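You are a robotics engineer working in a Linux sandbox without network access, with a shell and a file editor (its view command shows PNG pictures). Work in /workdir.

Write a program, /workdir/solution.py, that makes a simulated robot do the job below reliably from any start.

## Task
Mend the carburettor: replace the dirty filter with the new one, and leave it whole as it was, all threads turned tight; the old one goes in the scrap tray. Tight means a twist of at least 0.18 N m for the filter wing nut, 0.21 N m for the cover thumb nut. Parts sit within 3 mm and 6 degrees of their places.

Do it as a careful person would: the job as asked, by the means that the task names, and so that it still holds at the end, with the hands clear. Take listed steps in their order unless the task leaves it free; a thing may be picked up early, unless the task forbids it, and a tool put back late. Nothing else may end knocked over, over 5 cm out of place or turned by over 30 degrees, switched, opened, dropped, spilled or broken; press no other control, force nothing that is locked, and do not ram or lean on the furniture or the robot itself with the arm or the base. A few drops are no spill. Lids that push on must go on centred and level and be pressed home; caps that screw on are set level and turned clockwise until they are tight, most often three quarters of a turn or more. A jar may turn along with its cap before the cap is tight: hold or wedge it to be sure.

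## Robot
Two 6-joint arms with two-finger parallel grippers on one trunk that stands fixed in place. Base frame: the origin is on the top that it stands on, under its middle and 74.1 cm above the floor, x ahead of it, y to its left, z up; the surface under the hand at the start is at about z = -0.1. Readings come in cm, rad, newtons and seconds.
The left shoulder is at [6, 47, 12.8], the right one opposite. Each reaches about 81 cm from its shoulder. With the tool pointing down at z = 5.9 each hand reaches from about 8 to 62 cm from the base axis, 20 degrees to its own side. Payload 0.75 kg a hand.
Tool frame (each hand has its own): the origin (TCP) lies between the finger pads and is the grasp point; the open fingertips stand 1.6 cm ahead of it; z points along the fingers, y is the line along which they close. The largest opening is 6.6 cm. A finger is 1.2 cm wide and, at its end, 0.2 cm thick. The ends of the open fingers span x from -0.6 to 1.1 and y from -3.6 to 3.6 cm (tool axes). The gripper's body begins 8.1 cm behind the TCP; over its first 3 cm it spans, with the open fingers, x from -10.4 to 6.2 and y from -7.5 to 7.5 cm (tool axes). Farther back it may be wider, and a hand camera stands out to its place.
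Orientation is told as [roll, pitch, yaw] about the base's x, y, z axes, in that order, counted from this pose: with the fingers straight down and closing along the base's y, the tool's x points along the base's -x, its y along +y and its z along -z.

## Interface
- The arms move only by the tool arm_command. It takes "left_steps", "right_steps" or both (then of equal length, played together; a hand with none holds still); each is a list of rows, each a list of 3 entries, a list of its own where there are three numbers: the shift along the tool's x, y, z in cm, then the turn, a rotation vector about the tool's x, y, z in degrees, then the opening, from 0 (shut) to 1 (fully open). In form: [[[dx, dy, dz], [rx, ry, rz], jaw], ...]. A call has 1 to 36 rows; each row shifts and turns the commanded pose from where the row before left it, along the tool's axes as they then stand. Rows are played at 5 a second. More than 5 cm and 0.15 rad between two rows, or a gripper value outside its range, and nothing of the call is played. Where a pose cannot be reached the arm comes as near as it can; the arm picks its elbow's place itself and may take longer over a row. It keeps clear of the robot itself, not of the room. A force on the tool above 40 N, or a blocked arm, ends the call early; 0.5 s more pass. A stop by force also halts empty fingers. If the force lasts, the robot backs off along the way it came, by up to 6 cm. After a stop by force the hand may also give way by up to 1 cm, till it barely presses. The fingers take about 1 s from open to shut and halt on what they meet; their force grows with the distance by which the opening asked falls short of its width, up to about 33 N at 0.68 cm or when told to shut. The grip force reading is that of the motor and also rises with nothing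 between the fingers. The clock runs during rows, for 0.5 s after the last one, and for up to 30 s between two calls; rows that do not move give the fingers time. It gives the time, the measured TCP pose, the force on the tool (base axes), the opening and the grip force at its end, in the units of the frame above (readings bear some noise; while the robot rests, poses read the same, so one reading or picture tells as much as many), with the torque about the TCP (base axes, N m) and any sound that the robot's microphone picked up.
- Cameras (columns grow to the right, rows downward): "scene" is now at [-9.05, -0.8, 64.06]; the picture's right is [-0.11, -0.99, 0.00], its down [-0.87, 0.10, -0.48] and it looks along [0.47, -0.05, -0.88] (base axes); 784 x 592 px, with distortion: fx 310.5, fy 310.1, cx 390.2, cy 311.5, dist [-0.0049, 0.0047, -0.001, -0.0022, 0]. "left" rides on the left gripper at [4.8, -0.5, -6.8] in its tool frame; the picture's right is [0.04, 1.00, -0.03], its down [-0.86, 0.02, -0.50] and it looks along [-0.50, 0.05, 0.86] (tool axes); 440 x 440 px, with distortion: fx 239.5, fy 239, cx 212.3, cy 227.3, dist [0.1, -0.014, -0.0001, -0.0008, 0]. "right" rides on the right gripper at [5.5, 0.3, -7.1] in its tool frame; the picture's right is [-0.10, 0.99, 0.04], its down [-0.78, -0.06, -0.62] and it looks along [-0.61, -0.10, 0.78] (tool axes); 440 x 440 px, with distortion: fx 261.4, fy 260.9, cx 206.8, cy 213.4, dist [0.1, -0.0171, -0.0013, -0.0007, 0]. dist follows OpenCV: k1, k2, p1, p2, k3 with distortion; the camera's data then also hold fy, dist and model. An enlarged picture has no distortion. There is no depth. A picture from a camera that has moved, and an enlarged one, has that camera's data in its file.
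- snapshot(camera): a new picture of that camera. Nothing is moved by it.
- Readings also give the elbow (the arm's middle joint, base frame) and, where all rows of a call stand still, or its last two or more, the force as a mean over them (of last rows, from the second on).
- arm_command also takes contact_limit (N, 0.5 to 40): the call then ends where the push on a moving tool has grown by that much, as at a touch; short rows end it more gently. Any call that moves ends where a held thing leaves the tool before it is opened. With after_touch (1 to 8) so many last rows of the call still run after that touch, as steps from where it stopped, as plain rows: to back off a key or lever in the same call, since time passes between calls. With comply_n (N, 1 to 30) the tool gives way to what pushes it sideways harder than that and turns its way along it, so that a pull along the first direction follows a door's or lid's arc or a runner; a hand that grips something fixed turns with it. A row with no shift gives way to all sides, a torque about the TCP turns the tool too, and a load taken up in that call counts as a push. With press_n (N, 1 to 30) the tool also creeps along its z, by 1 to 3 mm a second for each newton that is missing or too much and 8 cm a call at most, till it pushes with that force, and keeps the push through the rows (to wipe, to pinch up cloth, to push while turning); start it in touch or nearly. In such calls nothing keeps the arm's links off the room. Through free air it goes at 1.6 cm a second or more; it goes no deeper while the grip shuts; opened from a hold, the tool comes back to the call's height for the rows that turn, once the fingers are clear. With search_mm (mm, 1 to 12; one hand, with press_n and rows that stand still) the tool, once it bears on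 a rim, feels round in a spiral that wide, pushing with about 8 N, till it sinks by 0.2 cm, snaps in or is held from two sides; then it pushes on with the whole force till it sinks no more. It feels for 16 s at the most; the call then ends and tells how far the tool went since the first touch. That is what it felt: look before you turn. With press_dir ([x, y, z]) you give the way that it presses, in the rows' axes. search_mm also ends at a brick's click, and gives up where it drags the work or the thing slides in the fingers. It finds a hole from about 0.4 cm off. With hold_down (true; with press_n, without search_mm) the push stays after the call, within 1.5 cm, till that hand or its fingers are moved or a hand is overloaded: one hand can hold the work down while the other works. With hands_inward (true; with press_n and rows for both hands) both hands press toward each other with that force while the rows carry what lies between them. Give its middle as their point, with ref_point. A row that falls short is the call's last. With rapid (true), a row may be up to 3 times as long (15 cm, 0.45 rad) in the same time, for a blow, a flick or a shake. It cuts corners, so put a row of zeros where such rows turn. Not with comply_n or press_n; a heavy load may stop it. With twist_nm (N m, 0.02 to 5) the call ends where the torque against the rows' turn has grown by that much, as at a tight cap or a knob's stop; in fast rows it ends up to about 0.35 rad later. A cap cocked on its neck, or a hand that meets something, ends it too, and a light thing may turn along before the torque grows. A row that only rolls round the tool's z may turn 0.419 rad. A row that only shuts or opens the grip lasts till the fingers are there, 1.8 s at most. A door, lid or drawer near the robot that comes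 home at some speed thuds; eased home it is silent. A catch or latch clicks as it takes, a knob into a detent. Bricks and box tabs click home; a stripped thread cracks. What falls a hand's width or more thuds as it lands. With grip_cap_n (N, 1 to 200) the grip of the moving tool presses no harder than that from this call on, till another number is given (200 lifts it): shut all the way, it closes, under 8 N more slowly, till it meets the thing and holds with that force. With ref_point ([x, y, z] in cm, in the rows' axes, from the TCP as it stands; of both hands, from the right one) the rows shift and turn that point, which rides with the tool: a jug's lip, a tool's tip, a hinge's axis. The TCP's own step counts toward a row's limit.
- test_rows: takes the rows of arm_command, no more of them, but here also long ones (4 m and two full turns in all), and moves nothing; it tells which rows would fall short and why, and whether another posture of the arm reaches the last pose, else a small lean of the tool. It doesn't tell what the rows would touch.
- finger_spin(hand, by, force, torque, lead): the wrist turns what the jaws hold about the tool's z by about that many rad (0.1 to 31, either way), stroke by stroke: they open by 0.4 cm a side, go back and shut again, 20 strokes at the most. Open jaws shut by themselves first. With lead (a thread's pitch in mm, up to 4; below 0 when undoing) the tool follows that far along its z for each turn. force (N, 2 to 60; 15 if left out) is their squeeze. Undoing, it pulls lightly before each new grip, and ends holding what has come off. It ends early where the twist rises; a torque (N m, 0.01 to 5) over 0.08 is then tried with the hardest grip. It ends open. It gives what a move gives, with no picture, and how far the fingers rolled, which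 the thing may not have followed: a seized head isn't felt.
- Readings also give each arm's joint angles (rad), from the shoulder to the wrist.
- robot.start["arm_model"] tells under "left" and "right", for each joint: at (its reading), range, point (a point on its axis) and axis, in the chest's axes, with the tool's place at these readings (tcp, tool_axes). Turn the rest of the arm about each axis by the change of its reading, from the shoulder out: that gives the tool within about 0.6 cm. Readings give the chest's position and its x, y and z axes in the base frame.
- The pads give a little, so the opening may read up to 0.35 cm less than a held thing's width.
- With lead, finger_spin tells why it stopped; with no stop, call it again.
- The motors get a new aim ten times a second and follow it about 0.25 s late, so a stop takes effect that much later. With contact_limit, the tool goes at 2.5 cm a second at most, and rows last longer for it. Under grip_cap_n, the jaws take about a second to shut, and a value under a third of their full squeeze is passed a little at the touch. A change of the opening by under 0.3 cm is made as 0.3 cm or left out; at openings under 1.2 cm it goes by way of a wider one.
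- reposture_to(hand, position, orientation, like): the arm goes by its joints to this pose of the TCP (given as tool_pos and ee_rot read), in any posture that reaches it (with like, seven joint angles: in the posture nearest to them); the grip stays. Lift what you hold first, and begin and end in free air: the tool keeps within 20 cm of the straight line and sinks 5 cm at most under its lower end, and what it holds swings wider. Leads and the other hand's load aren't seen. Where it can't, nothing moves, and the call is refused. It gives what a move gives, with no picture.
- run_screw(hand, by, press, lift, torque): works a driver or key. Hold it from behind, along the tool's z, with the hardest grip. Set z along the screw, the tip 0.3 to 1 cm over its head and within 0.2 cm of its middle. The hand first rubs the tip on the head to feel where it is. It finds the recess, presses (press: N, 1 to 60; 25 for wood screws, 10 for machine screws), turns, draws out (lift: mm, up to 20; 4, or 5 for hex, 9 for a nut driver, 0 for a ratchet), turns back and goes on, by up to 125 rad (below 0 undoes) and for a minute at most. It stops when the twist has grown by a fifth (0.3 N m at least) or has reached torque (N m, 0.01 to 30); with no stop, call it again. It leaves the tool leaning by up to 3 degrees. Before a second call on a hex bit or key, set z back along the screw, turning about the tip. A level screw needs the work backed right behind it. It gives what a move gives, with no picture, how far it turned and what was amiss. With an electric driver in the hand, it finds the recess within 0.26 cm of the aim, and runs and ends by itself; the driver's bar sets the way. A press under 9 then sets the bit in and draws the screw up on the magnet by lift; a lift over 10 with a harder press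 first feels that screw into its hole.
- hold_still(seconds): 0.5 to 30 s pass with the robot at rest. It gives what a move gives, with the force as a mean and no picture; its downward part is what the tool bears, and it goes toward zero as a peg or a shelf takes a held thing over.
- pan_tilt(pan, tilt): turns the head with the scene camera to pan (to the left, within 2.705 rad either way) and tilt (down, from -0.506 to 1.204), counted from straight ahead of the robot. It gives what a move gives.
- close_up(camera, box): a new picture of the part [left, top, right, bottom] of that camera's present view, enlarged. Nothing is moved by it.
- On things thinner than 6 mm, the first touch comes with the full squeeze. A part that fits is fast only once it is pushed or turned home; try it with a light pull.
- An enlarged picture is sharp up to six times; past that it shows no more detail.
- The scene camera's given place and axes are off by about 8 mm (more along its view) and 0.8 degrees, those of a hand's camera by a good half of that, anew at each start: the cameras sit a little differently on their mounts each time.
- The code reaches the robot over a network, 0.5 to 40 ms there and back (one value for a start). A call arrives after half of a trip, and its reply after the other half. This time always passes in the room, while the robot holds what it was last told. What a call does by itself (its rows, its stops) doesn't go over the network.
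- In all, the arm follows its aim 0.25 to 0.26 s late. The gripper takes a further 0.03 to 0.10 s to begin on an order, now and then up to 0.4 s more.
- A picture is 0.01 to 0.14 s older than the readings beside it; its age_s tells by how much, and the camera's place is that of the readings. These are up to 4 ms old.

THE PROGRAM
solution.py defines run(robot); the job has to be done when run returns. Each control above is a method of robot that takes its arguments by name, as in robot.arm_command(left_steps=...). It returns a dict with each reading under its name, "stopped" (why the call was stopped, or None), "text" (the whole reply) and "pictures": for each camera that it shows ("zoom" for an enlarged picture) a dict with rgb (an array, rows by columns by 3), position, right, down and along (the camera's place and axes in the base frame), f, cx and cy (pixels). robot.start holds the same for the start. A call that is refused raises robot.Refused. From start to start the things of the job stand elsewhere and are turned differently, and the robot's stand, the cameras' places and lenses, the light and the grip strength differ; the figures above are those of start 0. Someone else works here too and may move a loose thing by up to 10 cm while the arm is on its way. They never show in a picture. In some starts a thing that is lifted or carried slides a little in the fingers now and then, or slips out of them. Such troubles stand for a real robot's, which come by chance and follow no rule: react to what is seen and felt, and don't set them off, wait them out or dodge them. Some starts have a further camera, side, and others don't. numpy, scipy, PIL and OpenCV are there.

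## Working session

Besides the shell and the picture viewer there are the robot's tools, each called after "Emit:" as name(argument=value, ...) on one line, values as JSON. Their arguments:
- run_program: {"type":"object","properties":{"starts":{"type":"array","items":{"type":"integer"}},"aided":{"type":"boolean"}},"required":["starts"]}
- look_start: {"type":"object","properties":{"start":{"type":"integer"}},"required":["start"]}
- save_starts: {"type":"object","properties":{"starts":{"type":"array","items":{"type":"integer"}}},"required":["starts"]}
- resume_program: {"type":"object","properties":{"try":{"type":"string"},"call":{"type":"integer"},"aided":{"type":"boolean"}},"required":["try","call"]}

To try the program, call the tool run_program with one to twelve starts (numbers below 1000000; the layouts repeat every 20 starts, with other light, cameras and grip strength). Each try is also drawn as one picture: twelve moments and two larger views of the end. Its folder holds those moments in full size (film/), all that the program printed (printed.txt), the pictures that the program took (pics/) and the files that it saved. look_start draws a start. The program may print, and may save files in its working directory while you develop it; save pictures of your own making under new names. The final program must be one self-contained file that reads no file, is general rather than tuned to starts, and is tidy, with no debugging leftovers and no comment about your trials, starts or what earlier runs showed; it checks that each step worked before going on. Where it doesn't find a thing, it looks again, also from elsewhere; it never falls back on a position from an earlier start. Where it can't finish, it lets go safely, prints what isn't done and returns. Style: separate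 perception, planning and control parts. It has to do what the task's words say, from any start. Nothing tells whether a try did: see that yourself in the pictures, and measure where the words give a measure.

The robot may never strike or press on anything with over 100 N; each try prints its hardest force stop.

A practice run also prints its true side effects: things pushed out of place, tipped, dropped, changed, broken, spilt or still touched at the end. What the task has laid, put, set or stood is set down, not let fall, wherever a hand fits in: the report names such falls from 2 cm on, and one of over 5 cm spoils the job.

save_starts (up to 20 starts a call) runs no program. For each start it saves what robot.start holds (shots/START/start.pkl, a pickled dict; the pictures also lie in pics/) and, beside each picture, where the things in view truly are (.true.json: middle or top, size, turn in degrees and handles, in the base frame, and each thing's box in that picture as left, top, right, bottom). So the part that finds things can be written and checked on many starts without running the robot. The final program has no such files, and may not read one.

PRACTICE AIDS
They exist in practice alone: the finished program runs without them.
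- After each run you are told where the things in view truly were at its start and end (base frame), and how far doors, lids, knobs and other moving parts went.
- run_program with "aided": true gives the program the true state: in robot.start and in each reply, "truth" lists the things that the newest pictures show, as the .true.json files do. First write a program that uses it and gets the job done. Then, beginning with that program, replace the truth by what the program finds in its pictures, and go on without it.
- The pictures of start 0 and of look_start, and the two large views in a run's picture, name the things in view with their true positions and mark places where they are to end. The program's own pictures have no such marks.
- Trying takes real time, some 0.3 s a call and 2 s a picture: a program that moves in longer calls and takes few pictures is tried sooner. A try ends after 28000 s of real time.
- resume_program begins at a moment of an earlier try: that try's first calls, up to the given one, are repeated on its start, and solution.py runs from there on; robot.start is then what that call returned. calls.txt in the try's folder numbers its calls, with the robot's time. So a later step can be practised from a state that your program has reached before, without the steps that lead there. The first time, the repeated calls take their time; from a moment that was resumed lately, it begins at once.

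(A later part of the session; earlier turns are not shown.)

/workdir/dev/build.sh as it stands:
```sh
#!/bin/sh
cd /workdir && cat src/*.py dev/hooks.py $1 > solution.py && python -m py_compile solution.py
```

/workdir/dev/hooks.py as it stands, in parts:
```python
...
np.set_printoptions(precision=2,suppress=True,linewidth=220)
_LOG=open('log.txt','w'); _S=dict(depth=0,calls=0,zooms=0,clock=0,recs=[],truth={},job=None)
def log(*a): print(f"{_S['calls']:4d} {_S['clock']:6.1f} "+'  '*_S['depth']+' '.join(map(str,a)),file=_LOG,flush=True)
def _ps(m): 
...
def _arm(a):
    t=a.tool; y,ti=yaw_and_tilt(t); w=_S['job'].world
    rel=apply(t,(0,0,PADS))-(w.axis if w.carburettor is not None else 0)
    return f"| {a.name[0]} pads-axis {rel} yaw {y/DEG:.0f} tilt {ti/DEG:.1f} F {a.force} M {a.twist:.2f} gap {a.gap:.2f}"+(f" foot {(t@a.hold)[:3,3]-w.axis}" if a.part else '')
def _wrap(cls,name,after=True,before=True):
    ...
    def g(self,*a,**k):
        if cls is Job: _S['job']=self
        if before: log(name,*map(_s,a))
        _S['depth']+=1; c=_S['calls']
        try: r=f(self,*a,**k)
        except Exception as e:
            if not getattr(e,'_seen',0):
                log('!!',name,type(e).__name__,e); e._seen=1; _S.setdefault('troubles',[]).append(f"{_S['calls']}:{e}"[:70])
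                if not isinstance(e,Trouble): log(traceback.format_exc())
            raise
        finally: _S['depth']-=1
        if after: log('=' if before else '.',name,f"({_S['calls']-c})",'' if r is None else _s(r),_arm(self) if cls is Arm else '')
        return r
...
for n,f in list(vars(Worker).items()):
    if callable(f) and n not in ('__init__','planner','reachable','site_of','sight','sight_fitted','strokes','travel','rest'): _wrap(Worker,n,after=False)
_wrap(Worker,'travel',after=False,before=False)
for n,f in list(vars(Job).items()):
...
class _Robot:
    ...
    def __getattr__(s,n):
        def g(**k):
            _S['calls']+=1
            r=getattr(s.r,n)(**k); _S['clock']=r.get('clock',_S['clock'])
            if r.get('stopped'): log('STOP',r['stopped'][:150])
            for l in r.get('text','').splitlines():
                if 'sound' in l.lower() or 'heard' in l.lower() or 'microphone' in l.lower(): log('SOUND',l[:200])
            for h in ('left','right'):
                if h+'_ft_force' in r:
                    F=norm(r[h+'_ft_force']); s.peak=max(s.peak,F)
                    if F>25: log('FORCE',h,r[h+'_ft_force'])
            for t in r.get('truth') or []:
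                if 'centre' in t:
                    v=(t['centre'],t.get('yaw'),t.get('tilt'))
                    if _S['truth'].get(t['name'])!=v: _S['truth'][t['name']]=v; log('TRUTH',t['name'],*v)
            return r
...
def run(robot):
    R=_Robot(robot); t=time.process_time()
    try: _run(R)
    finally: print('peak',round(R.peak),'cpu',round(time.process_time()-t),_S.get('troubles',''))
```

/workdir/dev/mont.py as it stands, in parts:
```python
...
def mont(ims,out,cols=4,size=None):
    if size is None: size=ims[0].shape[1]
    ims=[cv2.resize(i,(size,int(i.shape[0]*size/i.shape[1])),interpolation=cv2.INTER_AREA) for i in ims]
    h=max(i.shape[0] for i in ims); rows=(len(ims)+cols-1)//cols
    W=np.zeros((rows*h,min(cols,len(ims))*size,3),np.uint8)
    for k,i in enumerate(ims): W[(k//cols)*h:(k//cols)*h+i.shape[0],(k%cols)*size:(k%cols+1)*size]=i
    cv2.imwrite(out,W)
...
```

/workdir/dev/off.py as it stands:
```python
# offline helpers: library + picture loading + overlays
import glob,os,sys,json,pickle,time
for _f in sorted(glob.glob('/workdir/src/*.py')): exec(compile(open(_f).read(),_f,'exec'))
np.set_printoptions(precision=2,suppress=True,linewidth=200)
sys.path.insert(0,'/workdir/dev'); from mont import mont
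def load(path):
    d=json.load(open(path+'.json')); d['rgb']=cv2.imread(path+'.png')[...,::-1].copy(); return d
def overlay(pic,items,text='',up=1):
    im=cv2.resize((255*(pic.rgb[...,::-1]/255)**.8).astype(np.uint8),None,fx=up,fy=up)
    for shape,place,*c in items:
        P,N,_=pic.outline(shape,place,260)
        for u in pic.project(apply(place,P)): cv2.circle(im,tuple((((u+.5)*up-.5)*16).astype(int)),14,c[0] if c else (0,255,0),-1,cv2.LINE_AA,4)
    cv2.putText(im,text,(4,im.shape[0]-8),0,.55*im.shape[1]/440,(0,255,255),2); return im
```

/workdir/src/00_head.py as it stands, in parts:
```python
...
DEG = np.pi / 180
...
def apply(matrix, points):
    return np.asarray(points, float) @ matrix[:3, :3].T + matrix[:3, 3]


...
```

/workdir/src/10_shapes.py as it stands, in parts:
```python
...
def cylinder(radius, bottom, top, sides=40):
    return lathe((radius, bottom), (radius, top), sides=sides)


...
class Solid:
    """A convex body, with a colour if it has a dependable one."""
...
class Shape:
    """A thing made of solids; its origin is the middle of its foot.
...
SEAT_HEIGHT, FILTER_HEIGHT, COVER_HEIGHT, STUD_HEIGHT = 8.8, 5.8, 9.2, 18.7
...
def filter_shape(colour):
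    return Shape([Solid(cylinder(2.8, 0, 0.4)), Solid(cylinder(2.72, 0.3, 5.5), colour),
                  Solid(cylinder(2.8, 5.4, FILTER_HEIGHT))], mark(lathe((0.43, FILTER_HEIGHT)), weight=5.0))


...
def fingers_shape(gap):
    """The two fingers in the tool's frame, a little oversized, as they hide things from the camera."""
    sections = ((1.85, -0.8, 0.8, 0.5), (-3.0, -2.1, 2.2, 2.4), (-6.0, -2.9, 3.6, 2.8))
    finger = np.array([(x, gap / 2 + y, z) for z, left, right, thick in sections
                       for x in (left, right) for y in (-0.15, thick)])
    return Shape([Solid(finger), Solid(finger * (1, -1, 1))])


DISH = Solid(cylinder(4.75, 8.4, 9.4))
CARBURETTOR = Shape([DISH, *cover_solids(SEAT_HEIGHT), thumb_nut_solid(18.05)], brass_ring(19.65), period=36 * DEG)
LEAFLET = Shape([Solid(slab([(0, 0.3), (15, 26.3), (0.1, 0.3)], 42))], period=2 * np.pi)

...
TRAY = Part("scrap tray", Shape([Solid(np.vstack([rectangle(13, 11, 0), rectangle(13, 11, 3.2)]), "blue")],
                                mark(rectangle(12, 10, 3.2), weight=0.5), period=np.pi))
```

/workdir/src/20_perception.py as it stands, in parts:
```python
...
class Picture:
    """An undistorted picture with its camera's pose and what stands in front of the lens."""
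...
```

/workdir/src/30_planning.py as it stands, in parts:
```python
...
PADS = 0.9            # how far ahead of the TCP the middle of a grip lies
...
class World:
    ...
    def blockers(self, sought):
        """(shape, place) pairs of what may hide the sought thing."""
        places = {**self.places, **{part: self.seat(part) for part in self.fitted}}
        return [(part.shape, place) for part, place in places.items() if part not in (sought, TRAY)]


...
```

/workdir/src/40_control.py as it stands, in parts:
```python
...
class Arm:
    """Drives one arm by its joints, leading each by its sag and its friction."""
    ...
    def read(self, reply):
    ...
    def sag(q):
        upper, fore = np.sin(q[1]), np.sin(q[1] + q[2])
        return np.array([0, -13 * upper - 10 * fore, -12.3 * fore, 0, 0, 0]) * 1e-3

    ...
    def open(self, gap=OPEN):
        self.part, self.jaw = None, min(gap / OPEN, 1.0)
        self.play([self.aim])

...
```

```bash
cd /workdir && python - <<'EOF'
p='dev/hooks.py'; s=open(p).read()
s=s.replace("""                    if _S['truth'].get(t['name'])!=v: _S['truth'][t['name']]=v; log('TRUTH',t['name'],*v)""","""                    if _S['truth'].get(t['name'])!=v: _S['truth'][t['name']]=v; _S['new'][t['name']]=v""")
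s=s.replace("truth={},","truth={},new={},plays=[],quiet=0,")
s=s.replace("""def log(*a): print(f"{_S['calls']:4d} {_S['clock']:6.1f} "+'  '*_S['depth']+' '.join(map(str,a)),file=_LOG,flush=True)""",
"""import re
def log(*a):
    t=''.join(f" <T {k.replace('filter ','').replace('cover t','t')[:5]} {v[0]} y{v[1]:.0f} t{v[2]}>" for k,v in _S['new'].items()); _S['new'].clear()
    print(f"{_S['calls']:4d} {_S['clock']:4.0f} "+' '*_S['depth']+re.sub(' +',' ',' '.join(map(str,a))+t).replace('[ ','[').replace(' ]',']'),file=_LOG,flush=True)""")
s=s.replace("""        _S['depth']+=1; c=_S['calls']""","""        _S['depth']+=1; c=_S['calls']; q=_S['quiet']; _S['quiet']+=name=='lower'""")
s=s.replace("finally: _S['depth']-=1","finally: _S['depth']-=1; _S['quiet']=q")
s=s.replace("if after: log(","if after and not q: log(")
s=s.replace(" pads-axis {rel} yaw {y/DEG:.0f} tilt"," {rel} y{y/DEG:.0f} t")
s=s.replace("'travel','rest'): _wrap","'travel','rest','clasp','check_hold'): _wrap")
s=s.replace("_wrap(Worker,'travel',after=False,before=False)","""for n in ('travel','clasp','check_hold'): _wrap(Worker,n,after=False,before=False)
_read=Arm.read
def _read2(self,r):
    _read(self,r)
    if hasattr(self,'aim'): _S['plays'].append((_S['calls'],self.name,self.aim.copy(),self.joints.copy(),self.force,self.twist,self.gap,self.aim_known,self.tool,dict(_S['truth']),r.get(self.name+'_moment')))
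Arm.read=_read2""")
s=s.replace("    finally: print('peak'","    finally: pickle.dump(_S['plays'],open('plays.pkl','wb')); print('peak'")
open(p,'w').write(s)
open('dev/off.py','a').write('''
def recs(run):
    run=glob.glob(f'/workdir/runs/{run}')[0]
    R=pickle.load(open(run+'/recs.pkl','rb'))
    calls=[int(l.split()[0]) for l in open(run+'/calls.txt') if 'close_up' in l]
    files=sorted(glob.glob(run+'/pics/*_zoom.png'),key=lambda f:int(os.path.basename(f).split('_')[0]))
    fmap=dict(zip(calls,files))
    for r in R:
        r['file']=fmap.get(r['zoom']); r['run']=run
        g=globals().get(r['shape']); r['S']=getattr(g,'shape',g)
    return R
def picture(r):
    d=load(r['file'][:-4]); a=r['arm']
    return Picture(d,r['camera'],[(fingers_shape(a['gap']),a['tool'])] if a else [],r['joints'])
''')
open('dev/show.py','w').write('''exec(open('/workdir/dev/off.py').read())
# show.py RUN COLS SIZE [shape names or zoom numbers]
R=recs(sys.argv[1]); sel=sys.argv[4:]; raw='raw' in sel; sel=[s for s in sel if s!='raw']; ims=[]
for r in R:
    if sel and r['shape'] not in sel and str(r['zoom']) not in sel: continue
    p=picture(r); ok=r['place'] is not None
    ims.append(overlay(p,[] if raw or r['S'] is None else [(r['S'],r['place'],(0,255,0)) if ok else (r['S'],r['guess'],(0,0,255))],f"{r['zoom']} {r['shape']} {r['score'] or 0:.2f}",max(1,int(sys.argv[3])/p.rgb.shape[1])))
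mont(ims,'/tmp/m.png',int(sys.argv[2]),int(sys.argv[3]))
''')
EOF
python dev/show.py 023_start120 4 440 13 57 144 156 173 317 329 336 337 339 586 590 596 710 161 362
```

```text
(no output)
```

View /tmp/m.png

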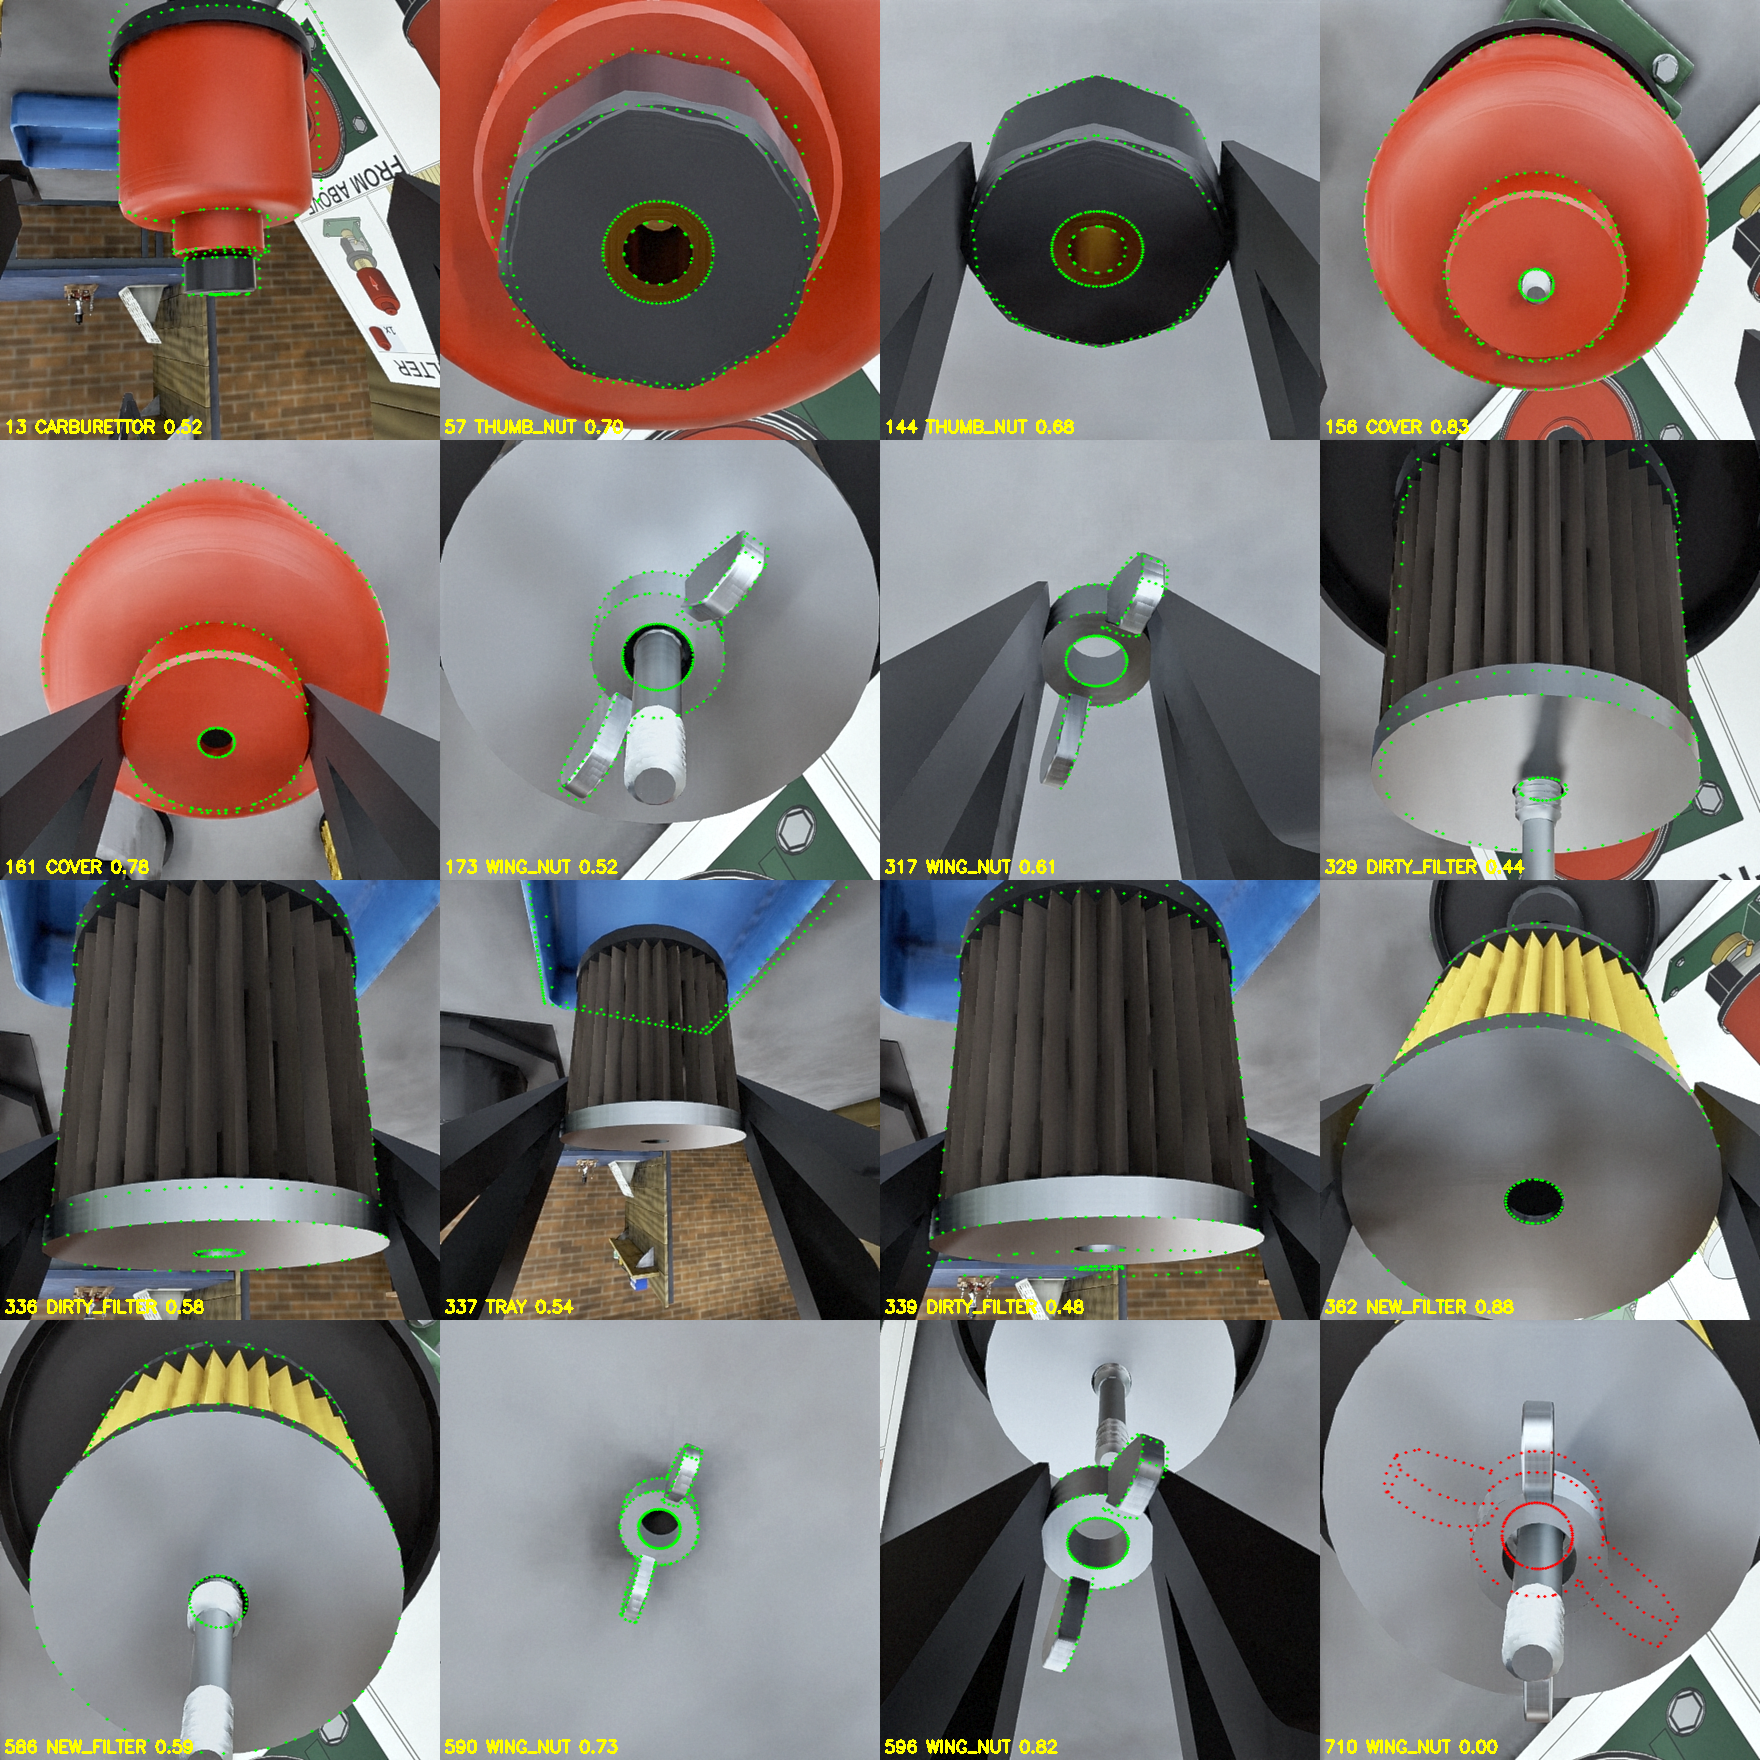

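```bash
cd /workdir && python - <<'EOF'
p='src/10_shapes.py'; s=open(p).read()
s=s.replace("""[Solid(cylinder(2.8, 0, 0.4)), Solid(cylinder(2.72, 0.3, 5.5), colour),
                  Solid(cylinder(2.8, 5.4, FILTER_HEIGHT))]""","""[Solid(cylinder(2.8, 0, 0.5)), Solid(cylinder(2.66, 0.4, 5.4), colour),
                  Solid(cylinder(2.8, 5.3, FILTER_HEIGHT))]""")
s=s.replace("LEAFLET = ","BARE_STUD = Shape([DISH, Solid(cylinder(0.34, SEAT_HEIGHT, STUD_HEIGHT, sides=12))])\nLEAFLET = ")
open(p,'w').write(s)
p='src/30_planning.py'; s=open(p).read()
s=s.replace("        return [(part.shape, place) for part, place in places.items() if part not in (sought, TRAY)]","        others = [(part.shape, place) for part, place in places.items() if part not in (sought, TRAY)]\n        return others + [(BARE_STUD, self.carburettor)]")
open(p,'w').write(s)
EOF
dev/build.sh
```

```text
(no output)
```

Emit:
run_program(starts=[120,121,122,128], aided=true)

```text
start 120: the program ran to its end; ended at 779 s after 509 calls; force stops 0; side effects: af old is still touched; picture: runs/024_start120/film.png
truly, at the start (base frame, cm): new filter middle [17.5, 2.0, 2.8], turned 49.0 degrees; filter cover middle [30.7, 7.7, 13.3], turned -93.0 degrees; cover thumb nut middle [30.7, 7.7, 18.8], turned 178.0 degrees; scrap tray top [23.3, -22.6, 0.3], turned -91.0 degrees; leaflet middle [47.5, 7.2, 13.2], turned -96.0 degrees; scrap tray middle [23.3, -22.6, 1.5], turned -91.0 degrees
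truly, at the end (base frame, cm): new filter middle [17.5, 2.0, 2.8], turned 49.0 degrees; filter cover middle [7.7, 16.1, 4.5], turned -121.0 degrees; cover thumb nut middle [17.6, 26.2, 0.7], turned -45.0 degrees; dirty filter middle [23.3, -18.8, 4.2], turned -178.0 degrees; scrap tray top [23.5, -20.9, 0.3], turned -88.0 degrees; scrap tray middle [23.5, -20.9, 1.5], turned -88.0 degrees; leaflet middle [47.5, 7.2, 13.2], turned -96.0 degrees
Not done: the dirty filter does not come to stand
peak 25 cpu 15 ['509:the dirty filter does not come to stand']

start 121: the program ran to its end; ended at 323 s after 159 calls; force stops 0; side effects: af old is still touched; picture: runs/024_start121/film.png
truly, at the start (base frame, cm): new filter middle [32.0, -2.8, 2.4], turned 103.0 degrees; filter cover middle [27.9, 12.6, 12.9], turned -83.0 degrees; cover thumb nut middle [27.9, 12.6, 18.5], turned 136.0 degrees; scrap tray top [25.8, -15.4, -0.1], turned -65.0 degrees; leaflet middle [49.1, 25.4, 12.8], turned -79.0 degrees; scrap tray middle [25.8, -15.4, 1.1], turned -65.0 degrees
truly, at the end (base frame, cm): new filter middle [32.0, -2.8, 2.4], turned 103.0 degrees; filter cover middle [6.6, 16.5, 4.1], turned -114.0 degrees; filter wing nut middle [27.9, 12.6, 14.9], turned -83.0 degrees; cover thumb nut middle [16.7, 27.0, 0.3], turned -67.0 degrees; dirty filter middle [27.9, 12.7, 11.2], turned -76.0 degrees; scrap tray top [25.8, -15.4, -0.1], turned -65.0 degrees; leaflet middle [49.1, 25.4, 12.8], turned -79.0 degrees; scrap tray middle [25.8, -15.4, 1.1], turned -65.0 degrees
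Not done: the fingers missed the wing nut
peak 23 cpu 13 ['159:the fingers missed the wing nut']

start 122: the program ran to its end; ended at 1489 s after 1188 calls; force stops 0; side effects: none; picture: runs/024_start122/film.png
truly, at the start (base frame, cm): new filter middle [29.7, -1.9, 2.3], turned -44.0 degrees; filter cover middle [18.1, 6.9, 12.9], turned -86.0 degrees; cover thumb nut middle [18.1, 6.9, 18.3], turned -86.0 degrees; scrap tray top [21.4, -15.1, -0.2], turned 180.0 degrees; scrap tray middle [21.4, -15.1, 1.0], turned 180.0 degrees; leaflet middle [48.8, 12.1, 12.7], turned -90.0 degrees
truly, at the end (base frame, cm): filter cover middle [18.1, 6.9, 12.8], turned 94.0 degrees; cover thumb nut middle [18.1, 6.9, 18.2], turned -91.0 degrees; dirty filter middle [21.6, -15.5, 2.7], turned -90.0 degrees; scrap tray top [21.4, -15.2, -0.2], turned 180.0 degrees; scrap tray middle [21.4, -15.2, 1.0], turned 180.0 degrees; leaflet middle [48.8, 12.1, 12.7], turned -90.0 degrees
Not done: the thumb nut is not down on its seat
peak 23 cpu 22 ['1188:the thumb nut is not down on its seat']

start 128: the program ran to its end; ended at 613 s after 401 calls; force stops 1, the hardest at 40 N; side effects: af nut is still touched; picture: runs/024_start128/film.png
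truly, at the start (base frame, cm): new filter middle [37.3, -25.4, 2.6], turned -153.0 degrees; filter cover middle [29.7, -1.1, 13.1], turned -96.0 degrees; cover thumb nut middle [29.7, -1.1, 18.6], turned -146.0 degrees; scrap tray top [18.4, -30.8, 0.1], turned -106.0 degrees; scrap tray middle [18.4, -30.8, 1.3], turned -106.0 degrees
truly, at the end (base frame, cm): new filter middle [37.3, -25.4, 2.6], turned -153.0 degrees; filter cover middle [6.8, -17.5, 4.3], turned -71.0 degrees; filter wing nut middle [29.6, -1.2, 18.3], turned 1.0 degrees; cover thumb nut middle [16.9, -14.0, 0.5], turned 2.0 degrees; dirty filter middle [29.7, -1.2, 11.4], turned -96.0 degrees; scrap tray top [18.4, -30.8, 0.1], turned -106.0 degrees; leaflet middle [56.1, 6.1, 13.0], turned -94.0 degrees; scrap tray middle [18.4, -30.8, 1.3], turned -106.0 degrees
Not done: stopped in row 8 (right hand): the force on the tool passed its limit at 40 N (the readings are from after the stop); the commanded pose is now the measured one
peak 18 cpu 15 ['401:stopped in row 8 (right hand): the force on the tool passed its li']
```

```bash
cd /workdir && sed -i 's/  */ /g' runs/024*/log.txt; tail -n 16 runs/024_start120/log.txt | cut -c1-210; echo; tail -n 7 runs/024_start121/log.txt| cut -c1-210; echo; grep -B3 -A12 STOP runs/024_start122/log.txt | cut -c1-200; echo; tail -n 7 runs/024_start128/log.txt| cut -c1-210
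```

```text
 488 747 scrap dirty filter
 488 747 fetch dirty filter Site[23.23 -22.71 0.05] (left, right)
 489 748 take dirty filter 0.70
 489 748 hover_over dirty filter 0.70
 492 754 locate[0.0s] #492 DIRTY_FILTER 0.65 d [0.23 -0.2 -0.09] [31.05 6.77 8.36] yaw -2 lean [-0.07 0.06]
 497 759 . settle (4) | l [0.23 -0.15 13.25] y-58 t 39.4 F [-0.3 0.2 -1.7] M -0.09 gap 6.60
 498 760 . shut (1) | l [0.16 -0.21 13.27] y-58 t 39.4 F [-1.6 3.7 -0.8] M -0.01 gap 5.38 <T dirty [30.7, 7.8, 11.7] y-162 t0>
 498 760 lift Site[30.82 6.97 8.46]
 499 766 carry_to Site[23.23 -22.71 0.05] <T dirty [30.6, 8.0, 22.6] y-162 t3>
 501 772 locate[0.1s] #501 DIRTY_FILTER 0.69 d [-0.21 0.53 0.25] [22.88 -21.95 4.82] yaw -20 lean [0.09 -0.09] HOLD [3.16 -0. 3.89] yaw 118 lean [-38.78 -0.08] v <T dirty [23.3, -21.5, 7.9] y-180 t3>
 502 772 locate[0.5s] #502 TRAY 0.56 d [-0.29 3.3 -0.14] [22.95 -19.42 -0.48] yaw -92 lean [0. -0.03] <T dirty [23.3, -21.4, 7.7] y-180 t3>
 502 772 set_down Site[22.95 -19.42 -0.08]
 502 772 carry_to Site[22.95 -19.42 -0.08]
 504 774 locate[0.1s] #504 DIRTY_FILTER 0.69 d [-0.02 -0.04 0.03] [22.83 -19.24 4.04] yaw -22 lean [0.41 -1.47] HOLD [3.12 -0.03 3.89] yaw 120 lean [-39.18 0.02] v <T dirty [23.3, -18.8, 7.1] y-180 t4>
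 509 779 . lower (4) True | l [-7.7 -27.15 5.29] y-75 t 40.2 F [0.5 -5.7 8.7] M -0.07 gap 5.38 foot [-7.84 -26.72 1.] <T dirty [23.3, -18.8, 4.2] y-178 t28> <T scrap [23.5, -20.9, 1.5] y-88 t0>
 509 779 !! set_down Trouble the dirty filter does not come to stand

 149 310 unscrew wing nut
 149 310 hover_over wing nut
 152 316 locate[0.1s] #152 WING_NUT 0.57 d [-0.04 -0.15 -0.22] [26.98 11.5 13.44] yaw 96 lean [0.02 0.01] <T dirty [27.9, 12.6, 11.2] y-83 t0>
 153 316 . roll (1) False | l [0.18 0.12 20.7] y-61 t 0.2 F [1.7 -3.8 3.6] M 0.12 gap 6.60
 158 322 . settle (4) | l [0.03 0.02 15.37] y-62 t -0.3 F [-2.8 4.3 -1.3] M -0.08 gap 6.60
 159 323 . shut (1) | l [-0.03 -0.08 15.35] y-62 t -0.2 F [-1. 2.5 4.6] M -0.08 gap 5.33 <T dirty [27.9, 12.7, 11.2] y-76 t0>
 159 323 !! clasp Trouble the fingers missed the wing nut

 924 1159 . roll (1) False | l [-0.03 0.39 15.33] y-33 t 0.1 F [1.3 -5.2 0.6] M -0.07 gap 5.29 <T wing [18.1, 6.9, 14.9] y124 t0> <T new f [18.2, 7.0, 11.1] y-87 t0>
 931 1164 . settle (6) | l [0.01 -0.02 15.48] y-32 t 0.1 F [2.7 -6.6 1.8] M 0.00 gap 5.29
 932 1165 . shut (1) | l [0.01 -0.02 15.47] y-32 t 0.1 F [1. -6.7 1.8] M 0.03 gap 1.38
 933 1169 STOP stopped in row 12 (left hand): the torque grew by the amount asked; the commanded pose is now the measured one
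 933 1169 . roll (1) True | l [-0.01 0.06 15.46] y-98 t 0.5 F [-0.9 2. -0.9] M -0.06 gap 1.39 foot [0. 0.07 14.76] <T wing [18.1, 6.9, 14.9] y63 t0>
 934 1169 . roll (1) False | l [-0. 0.04 15.47] y-99 t 0.5 F [-0.7 -1.7 2.1] M 0.36 gap 1.39 foot [0.01 0.06 14.77]
 935 1170 . roll (1) False | l [-0. 0.06 15.48] y-101 t 0.5 F [0.1 -0.8 1.9] M 0.38 gap 1.40 foot [0.01 0.08 14.78] <T wing [18.1, 6.9, 14.9] y62 t0>
 936 1171 . roll (1) False | l [0.02 0.09 15.47] y-102 t 0.4 F [0.5 -2. 2.2] M 0.41 gap 1.40 foot [0.03 0.11 14.77]
 937 1172 . roll (1) False | l [0.03 0.11 15.48] y-105 t 0.4 F [0.5 -2.1 2.8] M 0.35 gap 1.42 foot [0.04 0.13 14.78]
 938 1172 . roll (1) False | l [0.04 0.13 15.47] y-106 t 0.3 F [-0.5 0.9 1.8] M 0.38 gap 1.43 foot [0.05 0.15 14.77]
 939 1173 . roll (1) False | l [0.06 0.15 15.46] y-109 t 0.3 F [0. 0.7 0.8] M 0.36 gap 1.44 foot [0.07 0.16 14.76]
 940 1174 . roll (1) False | l [0.07 0.16 15.47] y-111 t 0.2 F [0. 0.2 1.1] M 0.36 gap 1.46 foot [0.09 0.18 14.77]
 941 1174 . roll (1) False | l [0.08 0.17 15.43] y-113 t 0.2 F [1.4 -0.1 1.3] M 0.30 gap 1.46 foot [0.1 0.19 14.73]
 942 1175 . roll (1) False | l [0.09 0.21 15.41] y-114 t 0.1 F [1. -2.4 6.3] M 0.35 gap 1.46 foot [0.11 0.23 14.71]
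 943 1176 . roll (1) False | l [0.11 0.23 15.43] y-117 t 0.2 F [0.4 0.8 4.3] M 0.10 gap 1.46 foot [0.12 0.24 14.73] <T wing [18.1, 6.9, 14.9] y61 t0>
 944 1176 . roll (1) False | l [0.17 0.29 15.43] y-119 t 0.1 F [-0.6 4.2 -0.2] M 0.11 gap 1.43 foot [0.19 0.3 14.74] <T wing [18.1, 6.9, 14.9] y62 t0>
--
1171 1464 . roll (1) False | l [0.06 -0.12 19.27] y75 t -0.1 F [0.7 -1.6 0.1] M -0.09 gap 5.26 <T thumb [18.1, 6.9, 18.3] y168 t0>
1179 1470 . settle (7) | l [-0.03 0.02 19.27] y76 t 0.1 F [0.8 -1.2 0.1] M -0.01 gap 5.26
1180 1471 . shut (1) | l [0. -0.03 19.27] y76 t 0.0 F [0.1 -1.7 -1.1] M -0.02 gap 3.08
1182 1483 STOP stopped in row 12 (left hand): the torque grew by the amount asked; the commanded pose is now the measured one <T thumb [18.1, 6.9, 18.2] y-44 t0>
1182 1483 . roll (2) True | l [0.15 -0.04 19.2] y-202 t -0.7 F [0.2 1.3 0.5] M -0.43 gap 2.86 foot [0.13 -0.05 18.17] <T thumb [18.1, 6.9, 18.2] y-90 t0>
1183 1484 . roll (1) False | l [0.15 -0.04 19.2] y-202 t -0.7 F [0.3 -3. 1.6] M 0.41 gap 2.86 foot [0.13 -0.05 18.17]
1184 1485 . roll (1) False | l [0.16 -0.05 19.21] y-204 t -0.7 F [0. -3.4 0.] M 0.52 gap 2.86 foot [0.14 -0.06 18.17] <T thumb [18.1, 6.9, 18.2] y-91 t0>
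1184 1485 let_go
1187 1488 check_seated thumb nut
1188 1488 locate[0.1s] #1188 THUMB_NUT 0.75 d [0.09 -0.02 0.42] [18.59 7.06 17.8] yaw -3 lean [-0.03 0.02]
1188 1488 !! check_seated Trouble the thumb nut is not down on its seat

 399 608 . tug (1) True | r [0.05 0.08 16.6] y-138 t -0.2 F [-4.5 -9.6 -3.8] M 0.06 gap 1.38 foot [0.09 0.09 15.73] <T wing [29.8, -1.0, 16.4] y19 t0>
 399 608 lift Site[28.75 -0.94 14.32]
 400 611 park <T wing [29.8, -1.0, 18.8] y19 t2>
 400 611 set_down Site[24. -18. -0.28]
 400 611 carry_to Site[24. -18. -0.28]
 401 613 STOP stopped in row 8 (right hand): the force on the tool passed its limit at 40 N (the readings are from after the stop); the commanded pose is now the me
 401 613 !! travel Trouble stopped in row 8 (right hand): the force on the tool passed its limit at 40 N (the readings are from after the stop); the commanded pose is now the measured one <T wing [29.6, -1.2, 1
```

```bash
cd /workdir && awk '$1>944 && $1<975' runs/024_start122/log.txt | cut -c1-160 | sed 's/. roll (1) False | l//; s/foot [^]]*]//'; cat > dev/plays.py <<'EOF'
exec(open('/workdir/dev/off.py').read())
P=pickle.load(open(glob.glob(f'/workdir/runs/{sys.argv[1]}/plays.pkl')[0],'rb'))
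a,b=map(int,sys.argv[2:4]); last=None
np.set_printoptions(precision=1)
for c,n,aim,q,F,M,gap,known,tool,T,mom in P:
    if a<=c<=b and last: print(c,'daim',(aim-last[0])*1e3,'dq',(q-last[1])*1e3,'lead',(aim-q-Arm.sag(q))*1e3,'F',F,'p',np.round(apply(tool,(0,0,PADS)),2).tolist(),gap)
    last=aim,q
EOF
python dev/plays.py 024_start128 398 401 | sed 's/  */ /g'; grep -n "lower" runs/024_start122/log.txt | cut -c1-150
```

```text
 945 1177  [0.2 0.29 15.44] y-121 t 0.0 F [1.8 -1.7 5.6] M 0.09 gap 1.40  <T wing [18.1, 6.9, 14.9] y61 t0>
 946 1178  [0.24 0.31 15.45] y-123 t 0.1 F [-0.4 3.1 3.9] M 0.07 gap 1.38 
 947 1178  [0.26 0.32 15.45] y-125 t 0.1 F [1.5 2. 5.] M 0.14 gap 1.36 
 948 1179  [0.3 0.34 15.46] y-127 t 0.1 F [0.6 1. 4.2] M 0.11 gap 1.35 
 949 1180  [0.32 0.35 15.46] y-129 t 0.1 F [0.6 0. 4.1] M 0.19 gap 1.34 
 950 1181  [0.34 0.35 15.46] y-131 t 0.1 F [1.9 1.3 4.5] M 0.17 gap 1.33 
 951 1181  [0.35 0.36 15.46] y-132 t 0.1 F [0.4 2.3 4.5] M 0.23 gap 1.33 
 952 1182  [0.38 0.38 15.45] y-135 t 0.1 F [1.4 1. 3.5] M 0.23 gap 1.33 
 953 1183  [0.4 0.38 15.46] y-136 t 0.1 F [1.3 -0.1 6.5] M 0.25 gap 1.33 
 954 1184  [0.42 0.38 15.45] y-138 t 0.2 F [2.5 -0.6 3.5] M 0.37 gap 1.33 
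 955 1184  [0.44 0.37 15.45] y-140 t 0.1 F [2.1 -2. 6.3] M 0.43 gap 1.33  <T wing [18.1, 6.9, 14.9] y60 t0>
 956 1185  [0.45 0.35 15.45] y-142 t 0.1 F [1.8 -0.1 2.4] M 0.44 gap 1.33  <T wing [18.1, 6.9, 14.9] y58 t0>
 957 1186  [0.46 0.34 15.45] y-144 t 0.2 F [0. 0.2 1.4] M 0.49 gap 1.33  <T wing [18.1, 6.9, 14.9] y56 t0>
 957 1186 let_go
 960 1190 check_seated wing nut
 961 1190 locate[0.2s] #961 WING_NUT 0.72 d [-0.03 -0.02 0.13] [18.47 7.07 14.11] yaw 56 lean [0.01 0.01]
 961 1190 put_on cover
 961 1190 fetch cover Site[18.5 7.09 8.18] (left)
 962 1191 take cover 0.00
 962 1191 hover_over cover 0.00
 964 1193 . anchor (1) | l [0.62 0.12 20.74] y-143 t 0.4 F [1.2 -5.5 0.7] M 0.02 gap 6.60
 966 1200 locate[0.0s] #966 COVER 0.92 d [0.02 -0. 0.02] [24.18 29.83 -0.68] yaw 27 lean [-0.27 0.35]
 967 1202 . settle (0) | l [5.7 22.79 8.59] y-43 t -0.3 F [0.7 -0.2 2.4] M -0.07 gap 6.60
 968 1204 . shut (1) | l [5.7 22.81 8.5] y-44 t -0.2 F [1. -0.8 4.] M 0.02 gap 3.81
 968 1204 lift Site[24.18 29.83 -0.68]
 969 1206 fit <T cover [24.0, 29.7, 7.1] y124 t0>
 969 1206 slip_on 0.35
 969 1206 carry_to Site[18.5 7.09 8.18] None
 971 1212 locate[0.0s] #971 COVER 0.80 d [0.01 0.08 0.] [18.33 7.1 19.17] yaw -1 lean [0.62 -1.05] HOLD [0.01 -0.04 9.46] yaw 108 lean [-0.05 0.15] v <T cover [
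398 daim [ 0. 0. 0. 0. 0. -3156.] dq [ 0.9 -1.7 2. 0.7 -0.4 -3141.6] lead [ -1.4 -2.7 -7.1 1.2 7.3 -22.5] F [-1. -1.8 0.5] p [28.72, -0.94, 15.89] 1.38
399 daim [ -0. 15.2 -30. -0. 19.8 17.5] dq [ -0.6 3.2 -19.6 -0.2 12.6 -3.9] lead [ -0.8 9.3 -17.5 1.3 14.5 -1.2] F [-4.5 -9.6 -3.8] p [28.8, -0.86, 16.31] 1.38
400 daim [ 0. 44. -206.8 -0.3 160.2 -1.4] dq [ -0.5 68.8 -203.9 0.7 171.5 0.2] lead [ -0.4 -15.1 -20.6 0.4 3.2 -2.9] F [-2.1 -4.3 -5. ] p [28.83, -0.82, 18.79] 1.38
401 daim [ -75.7 -525.2 862.4 6.1 -343. 1920. ] dq [ -8.5 -109.2 207.7 23.4 -167.8 314.4] lead [ -67.5 -431.9 634.3 -16.9 -172. 1602.8] F [-3.5 -8. -6.5] p [28.62, -1.13, 18.27] 1.38
98: 167 407 . lower (4) True | l [-6.33 17. 1.11] y-115 t -0.6 F [1.4 -0.3 16.] M -0.10 gap 2.86 foot [-6.42 16.83 -0.01] <T thumb [11.9, 23.9, 0.2] y
112: 185 439 . lower (3) True | l [5.48 22.94 8.42] y-44 t -0.2 F [1. -1.6 15.] M 0.06 gap 3.81 foot [5.66 22.75 -0.07] <T cover [23.9, 29.7, 4.0] y12
128: 209 482 . lower (3) True | l [-12.46 10.78 0.81] y-90 t -0.1 F [-0.3 3.6 18.6] M 0.04 gap 1.39 foot [-12.5 10.93 -0.] <T wing [5.8, 18.0, 0.3] y-
144: 237 520 . lower (9) True | l [3.64 -22.47 4.89] y-76 t 25.0 F [1.7 -5.8 10.7] M -0.01 gap 5.37 foot [3.66 -22.64 0.44] <T dirty [21.6, -15.5, 2.7
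159: 601 792 . lower (334) False | l [-0.04 0.14 13.38] y-73 t 2.1 F [0.2 -5.7 6.7] M -0.01 gap 5.38 foot [0.02 -0.13 8.7] <T new f [18.1, 7.0, 11.1] 
176: 722 898 . lower (97) True | l [-0. -0.21 16.09] y87 t -0.9 F [0.5 -2. 8.3] M 0.00 gap 1.38 foot [0.04 -0.05 15.32] <T wing [18.1, 6.9, 15.6] y64 
269:1085 1293 . lower (109) True | l [0.04 -0.02 17.4] y-73 t 0.5 F [1.5 -3.2 12.9] M -0.10 gap 3.80 foot [0.02 -0.09 8.84] <T cover [18.1, 6.9, 12.8]
286:1113 1335 . lower (7) True | l [-0.01 -0.03 19.58] y87 t -1.3 F [1.7 -2.5 11.1] M -0.06 gap 2.89 foot [0.01 0. 18.59] <T thumb [18.1, 6.9, 18.8] y
```

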